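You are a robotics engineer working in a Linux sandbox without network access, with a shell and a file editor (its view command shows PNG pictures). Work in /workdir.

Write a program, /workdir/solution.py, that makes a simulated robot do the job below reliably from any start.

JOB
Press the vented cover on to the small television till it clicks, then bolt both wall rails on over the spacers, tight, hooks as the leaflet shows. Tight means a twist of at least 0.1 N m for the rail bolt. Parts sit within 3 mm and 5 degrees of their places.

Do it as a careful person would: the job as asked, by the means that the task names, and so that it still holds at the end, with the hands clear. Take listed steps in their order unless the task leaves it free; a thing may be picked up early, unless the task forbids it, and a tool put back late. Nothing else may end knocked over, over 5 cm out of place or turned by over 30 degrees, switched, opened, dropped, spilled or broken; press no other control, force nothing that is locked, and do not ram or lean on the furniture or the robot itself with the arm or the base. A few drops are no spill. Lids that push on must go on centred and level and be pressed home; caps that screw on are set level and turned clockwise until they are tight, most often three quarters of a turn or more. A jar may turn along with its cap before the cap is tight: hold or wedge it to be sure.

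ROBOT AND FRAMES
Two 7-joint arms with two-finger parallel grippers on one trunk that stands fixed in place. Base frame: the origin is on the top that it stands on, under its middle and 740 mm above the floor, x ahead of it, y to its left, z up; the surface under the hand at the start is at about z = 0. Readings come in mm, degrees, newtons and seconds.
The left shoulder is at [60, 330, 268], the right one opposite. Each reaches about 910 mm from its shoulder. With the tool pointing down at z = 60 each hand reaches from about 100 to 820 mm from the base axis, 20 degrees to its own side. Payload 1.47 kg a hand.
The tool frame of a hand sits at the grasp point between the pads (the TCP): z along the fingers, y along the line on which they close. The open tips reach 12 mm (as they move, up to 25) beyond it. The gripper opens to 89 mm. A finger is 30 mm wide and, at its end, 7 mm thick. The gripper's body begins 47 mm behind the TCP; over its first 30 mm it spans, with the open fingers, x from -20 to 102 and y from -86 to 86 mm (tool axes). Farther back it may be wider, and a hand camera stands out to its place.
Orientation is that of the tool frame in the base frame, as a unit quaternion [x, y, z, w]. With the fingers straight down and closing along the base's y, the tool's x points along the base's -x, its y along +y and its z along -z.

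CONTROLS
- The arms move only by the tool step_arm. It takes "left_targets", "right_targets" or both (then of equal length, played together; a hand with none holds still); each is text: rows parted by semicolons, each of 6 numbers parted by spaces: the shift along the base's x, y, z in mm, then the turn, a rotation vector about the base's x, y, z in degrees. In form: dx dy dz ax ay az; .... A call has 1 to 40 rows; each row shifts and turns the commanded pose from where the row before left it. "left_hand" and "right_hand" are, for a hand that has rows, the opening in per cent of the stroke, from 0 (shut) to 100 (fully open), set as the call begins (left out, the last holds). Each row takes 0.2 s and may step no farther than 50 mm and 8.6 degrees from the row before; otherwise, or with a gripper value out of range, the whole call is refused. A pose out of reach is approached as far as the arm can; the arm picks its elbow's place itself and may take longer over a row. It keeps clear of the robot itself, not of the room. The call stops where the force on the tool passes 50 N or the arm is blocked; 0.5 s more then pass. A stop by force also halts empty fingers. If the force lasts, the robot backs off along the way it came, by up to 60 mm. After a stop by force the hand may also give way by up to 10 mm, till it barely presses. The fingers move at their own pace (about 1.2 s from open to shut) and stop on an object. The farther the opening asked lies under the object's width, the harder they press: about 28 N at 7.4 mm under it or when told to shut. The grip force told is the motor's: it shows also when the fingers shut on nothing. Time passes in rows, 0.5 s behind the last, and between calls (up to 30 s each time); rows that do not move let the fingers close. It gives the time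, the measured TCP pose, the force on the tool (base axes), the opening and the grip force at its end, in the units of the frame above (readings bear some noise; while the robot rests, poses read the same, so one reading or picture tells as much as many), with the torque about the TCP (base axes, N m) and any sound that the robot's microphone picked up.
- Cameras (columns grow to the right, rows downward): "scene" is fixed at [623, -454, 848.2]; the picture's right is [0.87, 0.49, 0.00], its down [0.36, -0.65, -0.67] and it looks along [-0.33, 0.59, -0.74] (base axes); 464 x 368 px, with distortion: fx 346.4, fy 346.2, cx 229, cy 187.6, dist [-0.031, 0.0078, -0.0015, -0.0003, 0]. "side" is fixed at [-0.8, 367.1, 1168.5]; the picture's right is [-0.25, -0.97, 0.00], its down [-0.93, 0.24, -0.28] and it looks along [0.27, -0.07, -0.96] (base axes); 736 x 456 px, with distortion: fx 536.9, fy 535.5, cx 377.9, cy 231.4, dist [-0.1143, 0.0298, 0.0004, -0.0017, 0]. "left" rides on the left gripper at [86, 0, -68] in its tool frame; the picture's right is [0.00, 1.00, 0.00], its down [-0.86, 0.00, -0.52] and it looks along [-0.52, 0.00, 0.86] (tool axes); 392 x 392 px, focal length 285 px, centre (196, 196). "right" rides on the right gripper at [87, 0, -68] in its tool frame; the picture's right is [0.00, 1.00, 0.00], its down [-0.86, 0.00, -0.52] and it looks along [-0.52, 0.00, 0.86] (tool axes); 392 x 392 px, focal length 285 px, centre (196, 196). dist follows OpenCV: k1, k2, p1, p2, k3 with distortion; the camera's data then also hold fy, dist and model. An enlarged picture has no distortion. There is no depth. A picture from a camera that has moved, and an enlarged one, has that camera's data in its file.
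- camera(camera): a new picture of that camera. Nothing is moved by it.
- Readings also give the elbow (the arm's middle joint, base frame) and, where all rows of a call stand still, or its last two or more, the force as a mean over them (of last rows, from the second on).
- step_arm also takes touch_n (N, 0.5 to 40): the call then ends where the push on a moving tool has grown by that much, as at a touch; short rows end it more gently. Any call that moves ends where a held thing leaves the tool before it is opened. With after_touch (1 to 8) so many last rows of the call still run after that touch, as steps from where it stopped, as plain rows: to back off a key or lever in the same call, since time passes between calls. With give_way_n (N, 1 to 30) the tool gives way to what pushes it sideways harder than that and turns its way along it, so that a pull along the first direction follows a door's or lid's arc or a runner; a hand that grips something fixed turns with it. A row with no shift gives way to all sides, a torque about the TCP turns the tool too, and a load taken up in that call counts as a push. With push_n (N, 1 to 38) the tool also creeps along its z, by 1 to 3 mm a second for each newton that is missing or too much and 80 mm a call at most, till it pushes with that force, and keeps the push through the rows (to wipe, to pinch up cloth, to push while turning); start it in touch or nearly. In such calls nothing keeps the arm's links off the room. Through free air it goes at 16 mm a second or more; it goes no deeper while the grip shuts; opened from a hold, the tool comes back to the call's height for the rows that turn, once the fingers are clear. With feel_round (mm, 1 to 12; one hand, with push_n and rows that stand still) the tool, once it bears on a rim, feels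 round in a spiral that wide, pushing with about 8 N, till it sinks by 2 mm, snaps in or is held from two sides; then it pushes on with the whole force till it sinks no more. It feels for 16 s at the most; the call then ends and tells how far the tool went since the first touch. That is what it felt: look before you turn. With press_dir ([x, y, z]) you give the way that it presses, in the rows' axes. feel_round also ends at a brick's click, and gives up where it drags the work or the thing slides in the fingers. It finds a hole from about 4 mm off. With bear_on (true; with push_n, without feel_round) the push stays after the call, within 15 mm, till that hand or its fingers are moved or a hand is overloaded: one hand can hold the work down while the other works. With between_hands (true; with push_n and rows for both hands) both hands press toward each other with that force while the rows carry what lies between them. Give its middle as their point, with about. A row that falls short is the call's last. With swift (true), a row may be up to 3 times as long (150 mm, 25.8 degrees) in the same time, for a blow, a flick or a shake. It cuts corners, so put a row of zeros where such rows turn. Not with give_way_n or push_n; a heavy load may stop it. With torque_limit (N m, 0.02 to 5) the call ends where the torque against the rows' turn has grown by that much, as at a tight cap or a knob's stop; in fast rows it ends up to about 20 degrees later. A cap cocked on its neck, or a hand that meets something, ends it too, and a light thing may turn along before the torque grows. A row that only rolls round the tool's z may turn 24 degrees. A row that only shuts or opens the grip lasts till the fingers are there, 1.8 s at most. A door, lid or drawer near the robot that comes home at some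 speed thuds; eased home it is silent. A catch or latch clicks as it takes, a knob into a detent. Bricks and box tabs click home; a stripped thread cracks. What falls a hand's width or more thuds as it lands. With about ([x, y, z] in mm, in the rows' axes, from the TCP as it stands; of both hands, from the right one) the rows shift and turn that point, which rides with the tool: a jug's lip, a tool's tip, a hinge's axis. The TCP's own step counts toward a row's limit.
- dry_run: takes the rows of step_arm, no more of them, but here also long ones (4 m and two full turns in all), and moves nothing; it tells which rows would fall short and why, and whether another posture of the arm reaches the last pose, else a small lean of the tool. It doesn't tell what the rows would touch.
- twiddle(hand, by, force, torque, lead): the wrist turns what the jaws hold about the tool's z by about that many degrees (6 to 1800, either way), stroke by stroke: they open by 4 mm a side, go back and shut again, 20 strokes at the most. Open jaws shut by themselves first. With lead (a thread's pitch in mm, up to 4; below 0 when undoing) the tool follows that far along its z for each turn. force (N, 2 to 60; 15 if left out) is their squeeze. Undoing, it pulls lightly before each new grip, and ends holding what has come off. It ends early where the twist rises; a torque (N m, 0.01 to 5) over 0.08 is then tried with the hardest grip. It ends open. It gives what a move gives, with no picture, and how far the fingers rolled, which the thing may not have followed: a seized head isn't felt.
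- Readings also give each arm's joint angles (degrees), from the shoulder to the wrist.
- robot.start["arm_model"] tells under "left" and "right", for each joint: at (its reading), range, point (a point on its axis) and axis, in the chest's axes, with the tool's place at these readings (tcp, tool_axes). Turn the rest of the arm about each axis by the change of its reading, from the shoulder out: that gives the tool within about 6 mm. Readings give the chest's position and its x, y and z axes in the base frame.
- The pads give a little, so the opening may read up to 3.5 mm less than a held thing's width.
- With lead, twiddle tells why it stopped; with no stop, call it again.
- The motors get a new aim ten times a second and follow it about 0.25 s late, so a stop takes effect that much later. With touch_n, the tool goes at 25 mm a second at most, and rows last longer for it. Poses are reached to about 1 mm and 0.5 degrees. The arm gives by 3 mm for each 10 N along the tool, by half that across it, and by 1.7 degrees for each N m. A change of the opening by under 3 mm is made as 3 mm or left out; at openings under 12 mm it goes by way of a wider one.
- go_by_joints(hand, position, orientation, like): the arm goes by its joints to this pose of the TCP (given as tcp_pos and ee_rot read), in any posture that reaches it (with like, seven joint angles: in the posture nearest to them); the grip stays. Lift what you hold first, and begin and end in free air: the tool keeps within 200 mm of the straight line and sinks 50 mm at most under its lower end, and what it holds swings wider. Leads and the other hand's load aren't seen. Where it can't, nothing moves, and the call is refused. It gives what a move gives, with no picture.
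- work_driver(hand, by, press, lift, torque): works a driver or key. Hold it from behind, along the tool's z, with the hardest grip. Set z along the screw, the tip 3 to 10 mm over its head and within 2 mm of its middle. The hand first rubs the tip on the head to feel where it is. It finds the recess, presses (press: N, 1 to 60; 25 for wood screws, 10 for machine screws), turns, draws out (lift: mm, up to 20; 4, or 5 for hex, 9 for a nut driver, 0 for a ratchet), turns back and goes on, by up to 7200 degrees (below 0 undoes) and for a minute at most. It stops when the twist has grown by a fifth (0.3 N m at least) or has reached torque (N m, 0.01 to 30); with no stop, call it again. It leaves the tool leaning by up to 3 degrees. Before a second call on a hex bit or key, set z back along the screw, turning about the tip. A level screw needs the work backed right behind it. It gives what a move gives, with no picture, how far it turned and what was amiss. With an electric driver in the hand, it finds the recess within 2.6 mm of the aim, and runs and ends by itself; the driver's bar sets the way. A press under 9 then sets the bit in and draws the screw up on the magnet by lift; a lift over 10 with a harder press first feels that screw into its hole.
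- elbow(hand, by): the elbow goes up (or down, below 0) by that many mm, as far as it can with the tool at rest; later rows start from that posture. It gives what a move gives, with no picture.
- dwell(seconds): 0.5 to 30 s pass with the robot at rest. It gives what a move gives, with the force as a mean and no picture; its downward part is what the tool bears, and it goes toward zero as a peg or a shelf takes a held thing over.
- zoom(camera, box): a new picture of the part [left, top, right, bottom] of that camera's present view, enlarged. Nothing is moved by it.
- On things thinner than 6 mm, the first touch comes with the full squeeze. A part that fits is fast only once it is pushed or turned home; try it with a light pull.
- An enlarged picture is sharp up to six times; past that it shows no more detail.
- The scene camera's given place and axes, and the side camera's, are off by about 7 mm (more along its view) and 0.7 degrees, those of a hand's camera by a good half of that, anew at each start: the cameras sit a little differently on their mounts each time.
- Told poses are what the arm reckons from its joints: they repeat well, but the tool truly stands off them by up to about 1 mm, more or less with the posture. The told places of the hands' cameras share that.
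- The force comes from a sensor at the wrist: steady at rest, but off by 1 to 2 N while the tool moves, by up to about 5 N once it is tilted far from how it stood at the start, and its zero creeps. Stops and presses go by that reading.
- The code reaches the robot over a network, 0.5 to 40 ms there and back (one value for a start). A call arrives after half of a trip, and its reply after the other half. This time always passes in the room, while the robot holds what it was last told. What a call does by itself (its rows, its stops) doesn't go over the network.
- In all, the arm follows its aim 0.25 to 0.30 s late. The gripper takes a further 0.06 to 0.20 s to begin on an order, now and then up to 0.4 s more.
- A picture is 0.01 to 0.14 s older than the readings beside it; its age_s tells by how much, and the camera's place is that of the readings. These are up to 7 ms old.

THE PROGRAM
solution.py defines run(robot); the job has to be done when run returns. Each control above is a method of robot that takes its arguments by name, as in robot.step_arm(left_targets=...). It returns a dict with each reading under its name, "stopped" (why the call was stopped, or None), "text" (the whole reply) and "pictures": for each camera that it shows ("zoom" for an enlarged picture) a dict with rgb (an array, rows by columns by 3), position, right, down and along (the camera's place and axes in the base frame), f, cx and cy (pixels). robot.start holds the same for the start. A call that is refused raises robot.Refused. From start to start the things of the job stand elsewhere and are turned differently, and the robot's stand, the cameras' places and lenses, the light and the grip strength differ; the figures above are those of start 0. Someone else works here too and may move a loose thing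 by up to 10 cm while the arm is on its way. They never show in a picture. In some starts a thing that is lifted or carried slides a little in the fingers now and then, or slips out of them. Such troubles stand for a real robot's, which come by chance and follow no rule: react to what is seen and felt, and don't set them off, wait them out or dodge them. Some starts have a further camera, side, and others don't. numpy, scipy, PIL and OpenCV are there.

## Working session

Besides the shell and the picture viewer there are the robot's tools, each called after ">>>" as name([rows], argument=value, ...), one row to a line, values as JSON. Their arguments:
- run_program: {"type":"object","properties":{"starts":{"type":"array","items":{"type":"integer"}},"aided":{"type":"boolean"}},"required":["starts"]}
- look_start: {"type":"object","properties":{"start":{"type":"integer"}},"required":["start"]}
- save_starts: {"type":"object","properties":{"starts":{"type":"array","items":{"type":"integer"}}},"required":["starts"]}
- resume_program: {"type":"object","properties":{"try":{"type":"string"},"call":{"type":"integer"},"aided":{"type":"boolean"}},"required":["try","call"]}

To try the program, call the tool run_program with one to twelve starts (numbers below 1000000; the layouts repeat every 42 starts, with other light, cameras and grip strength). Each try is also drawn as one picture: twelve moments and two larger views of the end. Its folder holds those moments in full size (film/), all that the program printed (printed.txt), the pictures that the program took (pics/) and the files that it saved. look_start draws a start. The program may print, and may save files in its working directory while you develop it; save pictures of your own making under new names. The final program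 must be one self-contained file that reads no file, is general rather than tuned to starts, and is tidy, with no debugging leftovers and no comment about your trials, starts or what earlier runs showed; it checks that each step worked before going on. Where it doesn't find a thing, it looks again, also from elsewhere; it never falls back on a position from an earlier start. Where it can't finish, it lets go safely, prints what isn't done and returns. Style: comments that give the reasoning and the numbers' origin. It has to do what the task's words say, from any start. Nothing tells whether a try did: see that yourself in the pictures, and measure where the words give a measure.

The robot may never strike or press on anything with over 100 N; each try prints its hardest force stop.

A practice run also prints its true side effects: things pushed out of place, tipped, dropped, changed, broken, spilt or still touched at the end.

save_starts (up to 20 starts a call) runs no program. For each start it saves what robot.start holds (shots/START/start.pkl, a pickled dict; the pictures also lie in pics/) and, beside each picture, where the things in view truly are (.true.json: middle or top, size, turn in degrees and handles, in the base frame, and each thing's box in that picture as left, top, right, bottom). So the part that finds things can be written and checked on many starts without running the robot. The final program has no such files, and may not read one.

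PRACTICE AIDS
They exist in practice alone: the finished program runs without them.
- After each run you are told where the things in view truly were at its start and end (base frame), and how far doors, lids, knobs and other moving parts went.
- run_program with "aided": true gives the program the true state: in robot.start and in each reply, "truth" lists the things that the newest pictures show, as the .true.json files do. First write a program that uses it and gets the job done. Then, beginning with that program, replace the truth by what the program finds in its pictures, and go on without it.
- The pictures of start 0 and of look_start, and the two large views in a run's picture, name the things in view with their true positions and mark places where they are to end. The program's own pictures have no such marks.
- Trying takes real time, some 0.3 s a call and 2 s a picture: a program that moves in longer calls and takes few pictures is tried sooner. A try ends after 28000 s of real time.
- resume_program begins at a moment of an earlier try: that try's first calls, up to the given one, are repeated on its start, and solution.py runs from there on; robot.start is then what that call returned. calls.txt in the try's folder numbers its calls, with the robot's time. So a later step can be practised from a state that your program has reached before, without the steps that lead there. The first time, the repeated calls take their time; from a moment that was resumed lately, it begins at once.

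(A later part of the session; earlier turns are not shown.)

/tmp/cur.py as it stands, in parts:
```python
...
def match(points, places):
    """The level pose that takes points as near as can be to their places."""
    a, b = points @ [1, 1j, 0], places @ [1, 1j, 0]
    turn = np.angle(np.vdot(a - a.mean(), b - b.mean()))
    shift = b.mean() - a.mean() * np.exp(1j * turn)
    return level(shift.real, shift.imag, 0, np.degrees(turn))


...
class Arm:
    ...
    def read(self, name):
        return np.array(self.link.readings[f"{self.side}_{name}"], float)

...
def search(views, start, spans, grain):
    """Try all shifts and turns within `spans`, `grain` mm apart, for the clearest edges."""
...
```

View /workdir/v/a.png

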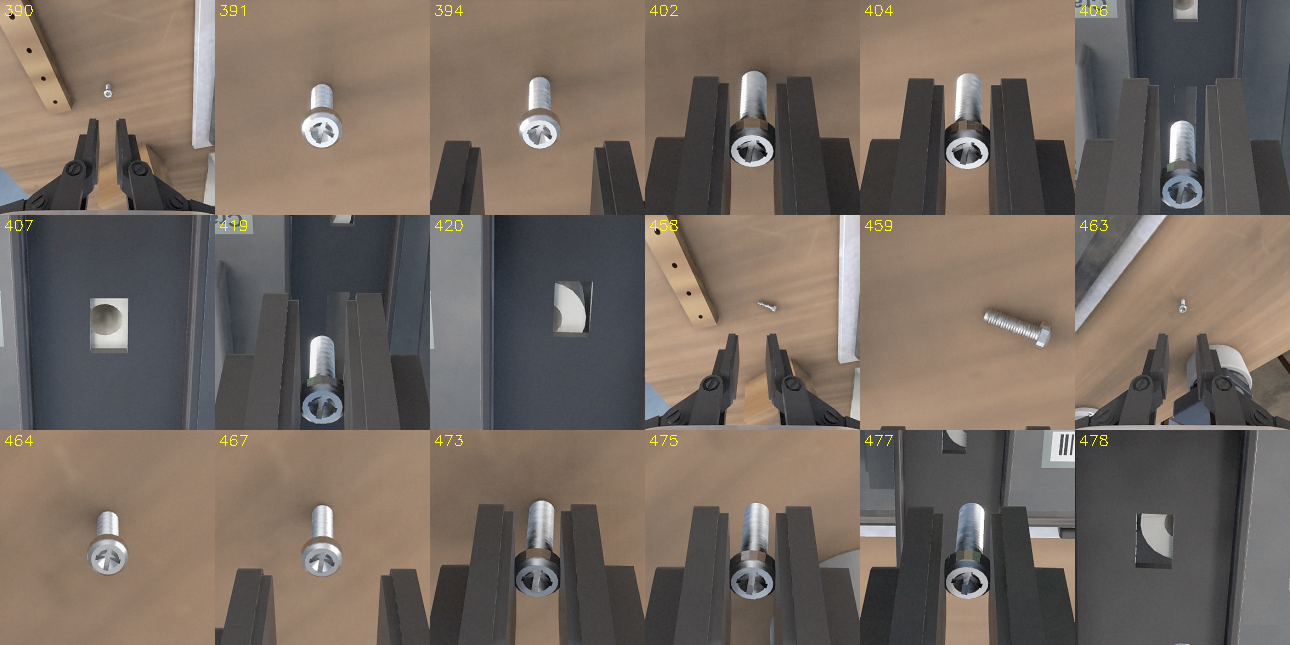

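```bash
cd /workdir; python3 - <<'E'
import glob,re,collections
n=collections.Counter()
for run in sorted(glob.glob('runs/0[2345]*_*')):
    if int(run[5:8]) in (29,33,34,42,43,44,47,48,49,50,52,56) or int(run[5:8])<25: continue
    try: L=open(run+'/notes.txt').read().splitlines()
    except Exception: continue
    for i,l in enumerate(L):
        m=re.match(r'(\d+) in hand (\w+) 1 \[(.*?)\] (\S+) (\S+)',l)
        if m:
            v=[float(x) for x in m[3].split()]; n[m[2]]+=1
            pk=L[i+1] if i+1<len(L) and 'peek' in L[i+1] else ''
            off=re.search(r'\[(.*?)\]',pk); off=[float(x) for x in off[1].split()] if off else [0,0,0]
            if abs(v[2])>2 or abs(float(m[4]))>4 or (float(m[5])<0.55 and m[2] in('bolt','spacer')) or abs(off[0])>2.2: print(run[5:],l,'|',pk[pk.find('off'):])
print(n)
E
```

```text
025_start125 135 in hand spacer 1 [-0. -0. -0.] -0.2 1.0 | off(tool) [-2.4  0.4  0.2] tilt 0 0.1 yaw 
025_start127 302 in hand bolt 1 [ 0.  -0.   0.1] -10.3 0.98 | off(tool) [ 2.2 -0.1 -1.8] tilt 10 10.3 yaw 
025_start127 378 in hand driver 1 [ 0.   0.  -3.7] 0.0 1.0 | off(tool) [ 1.5  0.5 -0.2] tilt 0 0.2 yaw 0
025_start129 114 in hand cover 1 [ 0.  -0.2 -3.3] 0.1 0.59 | off(tool) [ 0.9 -0.2  3.5] tilt 0 0.2 yaw 0
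025_start129 318 in hand bolt 1 [0.  0.1 6.5] -0.5 0.98 | off(tool) [ 1.2  0.2 -1.7] tilt 0 0.4 yaw 
025_start129 488 in hand driver 1 [ 0.   0.  -2.1] 0.0 1.0 | off(tool) [0.5 0.3 2.1] tilt 0 0.4 yaw 0
025_start129 497 in hand driver 1 [ 0.  -0.  -2.5] 0.0 1.0 | off(tool) [ 0.6  0.4 -0.4] tilt 0 0.1 yaw 0
025_start130 90 in hand cover 1 [-0.   0.2  2.2] 0.6 0.47 | off(tool) [ 1.5 -0.   0.1] tilt 0 0.3 yaw 0
025_start133 77 in hand cover 1 [-0.   0.  -5.2] -0.2 0.6 | off(tool) [ 0.9 -0.3  1.8] tilt 1 0.3 yaw 0
028_start126 362 in hand bolt 1 [ 0.   0.1 -0.8] -6.6 0.66 | off(tool) [ 2.  -0.3 -2.7] tilt 0 6.6 yaw 
028_start126 365 in hand bolt 1 [ 0.  -0.1  1.2] 4.3 0.88 | off(tool) [ 0.  -0.5 -0.1] tilt 6 4.2 yaw 
028_start126 449 in hand driver 1 [ 0.  -0.  -2.8] 0.0 1.0 | off(tool) [ 0.7 -0.6  1.4] tilt 0 0.2 yaw 0
028_start126 465 in hand driver 1 [-0.   0.  -5.8] 0.0 1.0 | off(tool) [ 1.5 -0.6  1.1] tilt 0 0.0 yaw 0
028_start132 288 in hand bolt 1 [ 0.   0.7 -0.7] -6.1 0.77 | off(tool) [ 1.  -0.7 -2. ] tilt 1 6.1 yaw 
028_start132 388 in hand driver 1 [ 0.   0.  -5.3] 0.0 1.0 | off(tool) [ 1.6 -0.  -0.1] tilt 0 0.3 yaw 0
028_start132 410 in hand driver 1 [ 0.   0.  -4.4] 0.0 1.0 | off(tool) [ 1.1 -0.5  1. ] tilt 0 0.2 yaw 0
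028_start132 425 in hand driver 1 [ 0.   0.  -2.6] 0.0 1.0 | off(tool) [0.1 0.5 1.5] tilt 1 0.1 yaw 0
028_start137 371 in hand bolt 1 [0.  0.1 0.2] -2.5 0.86 | off(tool) [-2.5 -0.2  0.6] tilt 0 0.1 yaw 
028_start165 286 in hand bolt 1 [ 0.  -0.4 -0.8] -5.8 0.75 | off(tool) [ 1.1 -0.3 -1.9] tilt 2 5.8 yaw 
030_start181 362 in hand driver 1 [-0.   0.  -0.1] 0.0 1.0 | off(tool) [2.4 1.2 0.5] tilt 1 0.1 yaw 0
030_start181 376 in hand driver 1 [-0.  -0.  -0.1] 0.0 1.0 | off(tool) [ 2.4  0.7 -0.2] tilt 0 0.2 yaw 1
030_start181 405 in hand driver 1 [-0.   0.   0.7] 0.0 1.0 | off(tool) [2.5 0.9 0.2] tilt 0 0.2 yaw 0
030_start183 203 in hand spacer 1 [ 0.  -0.1  1.6] 5.4 0.9 | off(tool) [0.6 0.2 0. ] tilt 6 0.2 yaw 
030_start183 205 in hand spacer 1 [ 0.  -0.1  1.5] 5.0 0.83 | off(tool) [1.  0.6 0. ] tilt 6 0.1 yaw 
030_start183 228 in hand rail 1 [ 0.  -0.  -3.8] -0.5 1.0 | off(tool) [ 1.4 -0.6  1.6] tilt 1 0.3 yaw 0
030_start186 76 in hand cover 1 [0.  1.1 0.7] 0.8 0.28 | off(tool) [ 4.2  0.  -0.7] tilt 0 0.1 yaw 0
030_start186 79 in hand cover 1 [ 0.  -1.9 -0.5] -0.0 0.3 | off(tool) [ 5.  -0.3 -1.6] tilt 0 0.2 yaw 0
030_start186 131 in hand spacer 1 [0.  0.1 2.3] 0.2 0.84 | off(tool) [-0.2  0.  -0.1] tilt 0 0.3 yaw 
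030_start188 249 in hand rail 1 [ 0.  -0.1 -2.1] -2.4 0.86 | off(tool) [ 0.7 -0.   0.2] tilt 0 0.1 yaw 0
030_start188 412 in hand bolt 1 [ 0.  -0.1 -2.3] 2.2 0.68 | off(tool) [-0.8  0.4 -0.4] tilt 83 81.3 yaw 
030_start190 86 in hand cover 1 [-0.   0.1 -3.8] -0.4 0.42 | off(tool) [0.9 0.1 5.4] tilt 1 0.1 yaw 0
030_start192 197 in hand rail 1 [-0.  -0.  -3.8] 2.0 1.03 | off(tool) [ 0.8 -0.7 -0.6] tilt 2 1.9 yaw 0
030_start192 242 in hand rail 1 [ 0.  -0.  -4.5] 2.6 0.99 | off(tool) [ 0.2 -0.4  0.9] tilt 3 2.7 yaw 0
030_start193 406 in hand driver 1 [-0.   0.  -2.9] 0.0 1.0 | off(tool) [1.2 0.5 0.6] tilt 0 0.3 yaw 0
031_start195 285 in hand bolt 1 [0.  0.  0.1] 0.4 0.98 | off(tool) [2.3 0.5 0.3] tilt 0 0.1 yaw 
031_start196 86 in hand cover 1 [-0.  -0.1 -2.2] 0.2 0.45 | off(tool) [1.3 0.6 4.1] tilt 0 0.3 yaw 0
031_start196 188 in hand spacer 1 [ 0.  -0.2  0.5] -0.7 0.73 | off(tool) [ 2.6  0.1 -1.2] tilt 0 0.1 yaw 
031_start197 264 in hand bolt 1 [0.  0.1 6.8] -0.2 0.93 | off(tool) [ 0.3  0.1 -0.2] tilt 0 0.3 yaw 
031_start199 425 in hand driver 1 [-0.   0.  -2.2] 0.0 1.0 | off(tool) [0.9 0.5 0.2] tilt 3 3.1 yaw 0
031_start204 80 in hand cover 1 [ 0.   0.3 -4.9] 0.1 0.46 | off(tool) [0.2 0.2 5.9] tilt 0 0.2 yaw 0
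031_start223 80 in hand cover 1 [ 0.  -0.3  2.3] 0.7 0.47 | off(tool) [0.4 1.1 0. ] tilt 0 0.2 yaw 0
031_start223 365 in hand driver 1 [ 0.   0.  -0.1] 0.0 1.0 | off(tool) [2.8 0.4 0.5] tilt 1 0.1 yaw 0
032_start209 75 in hand cover 1 [ 0.   0.1 -2.2] 0.1 0.7 | off(tool) [-0.3 -0.2  4.2] tilt 0 0.1 yaw 0
032_start209 223 in hand rail 1 [0.  0.2 2.6] -2.2 0.46 | off(tool) [ 2.  -0.1  6.6] tilt 3 0.2 yaw 0
032_start212 367 in hand rail 1 [-0.  -0.2 -2.7] -1.7 0.97 | off(tool) [0.2 0.  2.6] tilt 1 0.0 yaw 0
032_start212 493 in hand driver 1 [ 0. -0. -3.] 0.0 1.0 | off(tool) [ 1.1  0.6 -0.3] tilt 0 0.1 yaw 0
035_start253 79 in hand cover 1 [ 0.  -0.1 -4.4] -0.5 0.58 | off(tool) [1.1 0.6 1.9] tilt 1 0.5 yaw 0
035_start253 234 in hand rail 1 [ 0.  -0.2 -3. ] -2.9 0.94 | off(tool) [-0.  -0.7  0.6] tilt 2 2.9 yaw 0
035_start253 377 in hand driver 1 [-0.   0.  -3.4] 0.0 1.0 | off(tool) [ 0.8 -0.3 -0.4] tilt 1 0.1 yaw -1
035_start253 379 in hand driver 1 [-0.  -0.  -4.5] 0.0 1.0 | off(tool) [ 0.4 -0.3  0.3] tilt 0 0.2 yaw 0
035_start253 385 in hand driver 1 [-0.   0.  -2.9] 0.0 1.0 | off(tool) [ 0.6 -0.1  0.3] tilt 1 1.1 yaw 0
035_start256 92 in hand cover 1 [ 0.  -0.1  2.2] 0.9 0.55 | off(tool) [-0.   0.4 -0.3] tilt 0 0.3 yaw 0
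035_start256 369 in hand driver 1 [ 0.  -0.  -5.4] 0.0 1.0 | off(tool) [ 0.5  0.2 -0.7] tilt 0 0.0 yaw 0
035_start256 378 in hand driver 1 [ 0.  0. -4.] 0.0 1.0 | off(tool) [ 1.1 -0.4  0.2] tilt 3 2.9 yaw 0
035_start256 388 in hand driver 1 [ 0.   0.  -3.3] 0.0 1.0 | off(tool) [ 1.2 -0.7  0.4] tilt 0 0.1 yaw 0
035_start258 128 in hand spacer 1 [ 0.  -0.1  3.3] -0.3 0.86 | off(tool) [-0.   0.7 -0.4] tilt 0 0.2 yaw 
035_start258 233 in hand spacer 1 [ 0.  0. -0.] 0.5 0.67 | off(tool) [-2.5  0.2  1.4] tilt 0 0.0 yaw 
035_start258 235 in hand spacer 1 [0. 0. 0.] 0.2 0.76 | off(tool) [-2.6 -0.5  2.5] tilt 0 0.2 yaw 
035_start258 278 in hand rail 1 [ 0.   0.  -3.7] -2.0 0.99 | off(tool) [-0.6 -0.4 -0.5] tilt 2 2.2 yaw 0
035_start258 433 in hand driver 1 [-0.  -0.  -2.5] 0.0 1.0 | off(tool) [1.2 0.3 0.6] tilt 0 0.2 yaw 0
035_start258 468 in hand driver 1 [ 0.   0.  -5.5] 0.0 1.0 | off(tool) [ 1.5 -0.2 -0.5] tilt 0 0.2 yaw 0
035_start260 85 in hand cover 1 [ 0.  -0.6  2.3] 0.6 0.61 | off(tool) [-0.  -0.3  0.4] tilt 0 0.3 yaw 0
036_start266 73 in hand cover 1 [-0.   0.5  2.1] 0.2 0.6 | off(tool) [ 0.3 -0.4  0.1] tilt 0 0.3 yaw 0
036_start272 90 in hand cover 1 [ 0.  -0.3  0.4] 4.3 0.59 | off(tool) [-0.7  0.   0.7] tilt 4 4.3 yaw -1
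036_start272 92 in hand cover 1 [-0.   0.4 -7.3] 1.5 0.59 | off(tool) [-0.4 -1.2  1. ] tilt 2 1.6 yaw 0
036_start272 145 in hand spacer 1 [0. 0. 0.] 0.1 0.89 | off(tool) [-2.3  1.1  0.5] tilt 0 0.3 yaw 
036_start274 99 in hand cover 1 [ 0.  -0.  -2.7] 0.8 0.6 | off(tool) [ 0.5 -0.2  4. ] tilt 1 0.3 yaw 0
036_start274 248 in hand rail 1 [ 0.   0.  -3.5] -2.4 0.97 | off(tool) [-0.4 -0.6  0.2] tilt 2 2.5 yaw 0
036_start275 75 in hand cover 1 [-0.  -0.4  2.3] 0.3 0.62 | off(tool) [-0.7 -0.5  0.7] tilt 0 0.1 yaw 0
036_start275 78 in hand cover 1 [ 0.  -0.7  2.8] 0.8 0.55 | off(tool) [-0.6  0.2  0.2] tilt 0 0.3 yaw 0
036_start275 195 in hand spacer 1 [-0.   0.1 -0.1] 0.3 0.57 | off(tool) [ 3.4  0.6 -2. ] tilt 0 0.1 yaw 
036_start275 197 in hand spacer 1 [0. 0. 0.] -0.9 0.71 | off(tool) [ 3.1  1.3 -1.8] tilt 0 0.2 yaw 
036_start275 491 in hand driver 1 [ 0.  -0.  -5.4] 0.0 1.0 | 
037_start279 470 in hand driver 1 [-0.   0.  -6.3] 0.0 1.0 | 
037_start279 486 in hand driver 1 [ 0.   0.  -4.8] 0.0 1.0 | 
037_start280 86 in hand cover 1 [-0.  -0.3 -4.3] -0.5 0.55 | off(tool) [2.  1.2 1.7] tilt 1 0.6 yaw 0
037_start280 166 in hand spacer 1 [ 0.  -0.4  0.2] -0.6 0.73 | off(tool) [ 3.5  0.  -1.9] tilt 0 0.2 yaw 
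037_start280 168 in hand spacer 1 [ 0.  -0.4  0.2] -1.0 0.69 | off(tool) [ 3.7  1.3 -2.1] tilt 1 0.2 yaw 
037_start280 214 in hand rail 1 [ 0.  -0.3 -2.5] 1.6 0.65 | off(tool) [-0.3 -1.   5.7] tilt 3 0.2 yaw 0
037_start280 359 in hand driver 1 [ 0.  -0.  -4.6] 0.0 1.0 | 
037_start281 209 in hand rail 1 [ 0.  -0.1 -2.1] 0.7 0.98 | off(tool) [-0.5 -0.   2.4] tilt 1 0.0 yaw 0
037_start284 111 in hand spacer 1 [ 0.   0.1 -0.1] 0.7 0.59 | off(tool) [ 2.7 -0.3 -1. ] tilt 0 0.2 yaw 
037_start287 355 in hand driver 1 [0.  0.  3.2] 0.0 1.0 | 
038_start289 176 in hand spacer 1 [ 0.   0.1 -0.2] 1.1 0.69 | off(tool) [-4.2 -0.2  2.7] tilt 0 0.3 yaw 
038_start289 179 in hand spacer 1 [ 0.   0.  -0.1] 0.9 0.73 | off(tool) [-3.1 -0.2  2.3] tilt 0 0.2 yaw 
038_start289 213 in hand spacer 1 [0.  0.1 0.3] 0.7 0.74 | off(tool) [-3.9 -0.9  1.4] tilt 0 0.1 yaw 
038_start292 82 in hand cover 1 [ 0.  -0.3  2.2] 0.5 0.49 | off(tool) [0.4 0.1 0.6] tilt 0 0.1 yaw 0
038_start293 424 in hand driver 1 [ 0.   0.  -2.3] 0.0 1.0 | 
038_start295 75 in hand cover 1 [0.  0.1 2.1] 0.3 0.48 | off(tool) [ 0.6 -0.6  0.3] tilt 0 0.0 yaw 0
038_start295 78 in hand cover 1 [0.  0.  2.4] 0.8 0.57 | off(tool) [0.9 0.  0.2] tilt 0 0.3 yaw 0
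051_start334 205 in hand rail 1 [ 0.   0.1 -3.8] -1.8 0.97 | 
051_start334 227 in hand rail 1 [ 0.   0.2 -7.9] -3.6 0.97 | 
051_start334 356 in hand rail 1 [ 0.   0.1 -1.2] -5.5 0.86 | 
051_start334 494 in hand driver 1 [-0.   0.  -2.9] 0.0 1.0 | 
051_start335 251 in hand rail 1 [ 0.   0.  -5.7] -3.8 1.0 | 
051_start335 427 in hand driver 1 [ 0.  -0.  -2.3] 0.0 1.0 | 
051_start337 242 in hand rail 1 [-0.  -0.2 -3. ] -1.8 1.0 | 
051_start338 74 in hand cover 1 [-0.  -0.1  2.2] 0.8 0.67 | 
051_start340 231 in hand rail 1 [ 0.  -0.1 -2.1] -2.1 0.88 | 
051_start340 233 in hand rail 1 [ 0.  -0.1 -2.6] -1.2 0.96 | 
051_start340 300 in hand bolt 1 [ 0.   0.  -3.6] 4.6 0.75 | 
051_start343 209 in hand rail 1 [ 0.  -0.2 -2.4] -0.8 0.95 | 
051_start343 261 in hand bolt 1 [ 0.   0.  -2.1] -0.9 0.93 | 
051_start343 264 in hand bolt 1 [0.  0.1 0.9] 3.5 0.36 | 
053_start348 71 in hand cover 1 [ 0.  -0.1 -3.7] -0.1 0.6 | 
053_start349 81 in hand cover 1 [-0.   0.3 -3.8] -0.6 0.57 | 
053_start349 385 in hand driver 1 [-0.   0.  -3.8] 0.0 1.0 | 
053_start350 336 in hand bolt 1 [ 0.   0.1 -2.9] -0.8 0.79 | 
053_start352 72 in hand cover 1 [ 0.   0.  -5.8] 0.9 0.7 | 
053_start352 628 in hand driver 1 [ 0.   0.  -4.3] 0.0 1.0 | 
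053_start354 79 in hand cover 1 [ 0.  -0.  -6.1] 0.6 0.53 | 
053_start354 204 in hand rail 1 [-0.   0.  -4.2] -2.1 0.94 | 
053_start354 392 in hand driver 1 [-0.  0. -6.] 0.0 1.0 | 
053_start356 89 in hand cover 1 [ 0.  -2.1  1.3] 4.1 0.55 | 
053_start357 407 in hand driver 1 [ 0.   0.  -3.4] 0.0 1.0 | 
053_start357 432 in hand driver 1 [-0.   0.  -3.6] 0.0 1.0 | 
054_start359 79 in hand cover 1 [ 0.  -0.2 -4.3] -0.1 0.71 | 
054_start359 463 in hand driver 1 [ 0.  0. -3.] 0.0 1.0 | 
054_start361 415 in hand driver 1 [ 0.  -0.  -3.9] 0.0 1.0 | 
054_start362 382 in hand bolt 1 [0.  0.1 1.6] 7.7 0.86 | 
054_start363 245 in hand rail 1 [-0.  -0.1 -3.3] 0.7 0.98 | 
054_start363 388 in hand driver 1 [-0.  0. -5.] 0.0 1.0 | 
054_start363 405 in hand driver 1 [-0.   0.  -5.7] 0.0 1.0 | 
054_start364 215 in hand rail 1 [ 0.  -0.1 -2.6] -0.8 0.62 | 
054_start364 413 in hand driver 1 [-0.   0.  -4.4] 0.0 1.0 | 
054_start365 383 in hand driver 1 [-0.   0.  -2.7] 0.0 1.0 | 
054_start369 83 in hand cover 1 [-0.  -0.1 -2.4] 0.5 0.69 | 
057_start373 293 in hand bolt 1 [0.  0.  2.1] 0.0 0.98 | 
057_start373 409 in hand driver 1 [ 0.   0.  -3.7] 0.0 1.0 | 
057_start384 97 in hand cover 1 [0.  0.  2.1] 0.7 0.49 | 
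057_start384 100 in hand cover 1 [ 0.  -0.   2.2] 0.7 0.53 | 
057_start384 437 in hand driver 1 [-0.  -0.  -3.1] 0.0 1.0 | 
057_start385 247 in hand rail 1 [ 0.  -0.  -4.3] -2.7 1.0 | 
057_start386 89 in hand cover 1 [-0.  -0.4  2.1] 0.9 0.59 | 
057_start388 380 in hand driver 1 [ 0.  -0.  -6.7] 0.0 1.0 | 
057_start389 114 in hand cover 1 [-0.   0.  -3.5] -0.2 0.62 | 
057_start390 231 in hand rail 1 [ 0.  -0.  -5.4] 1.6 1.0 | 
057_start392 273 in hand bolt 1 [-0.   0.1 -2.1] -0.8 0.89 | 
057_start393 243 in hand rail 1 [ 0.   0.2 -5.5] 2.0 0.95 | 
Counter({'driver': 1379, 'spacer': 1238, 'bolt': 1218, 'rail': 597, 'cover': 310})
```

```bash
cd /workdir && cmp solution.py final_1635.py && echo same && wc -l solution.py src/*
```

```text
same
  2232 solution.py
    48 src/dev.py
    37 src/p0_head.py
   227 src/p1_geom.py
   401 src/p2_arm.py
   274 src/p3_vis.py
   332 src/p4_bench.py
   227 src/p5_scout.py
   449 src/p6_handle.py
   312 src/p7_job.py
    25 src/x_back.py
    45 src/x_collect.py
    19 src/x_drop.py
    29 src/x_dry.py
    26 src/x_fall.py
    19 src/x_late.py
    44 src/x_lie.py
    12 src/x_twist.py
     5 src/x_wall.py
  4763 total
```

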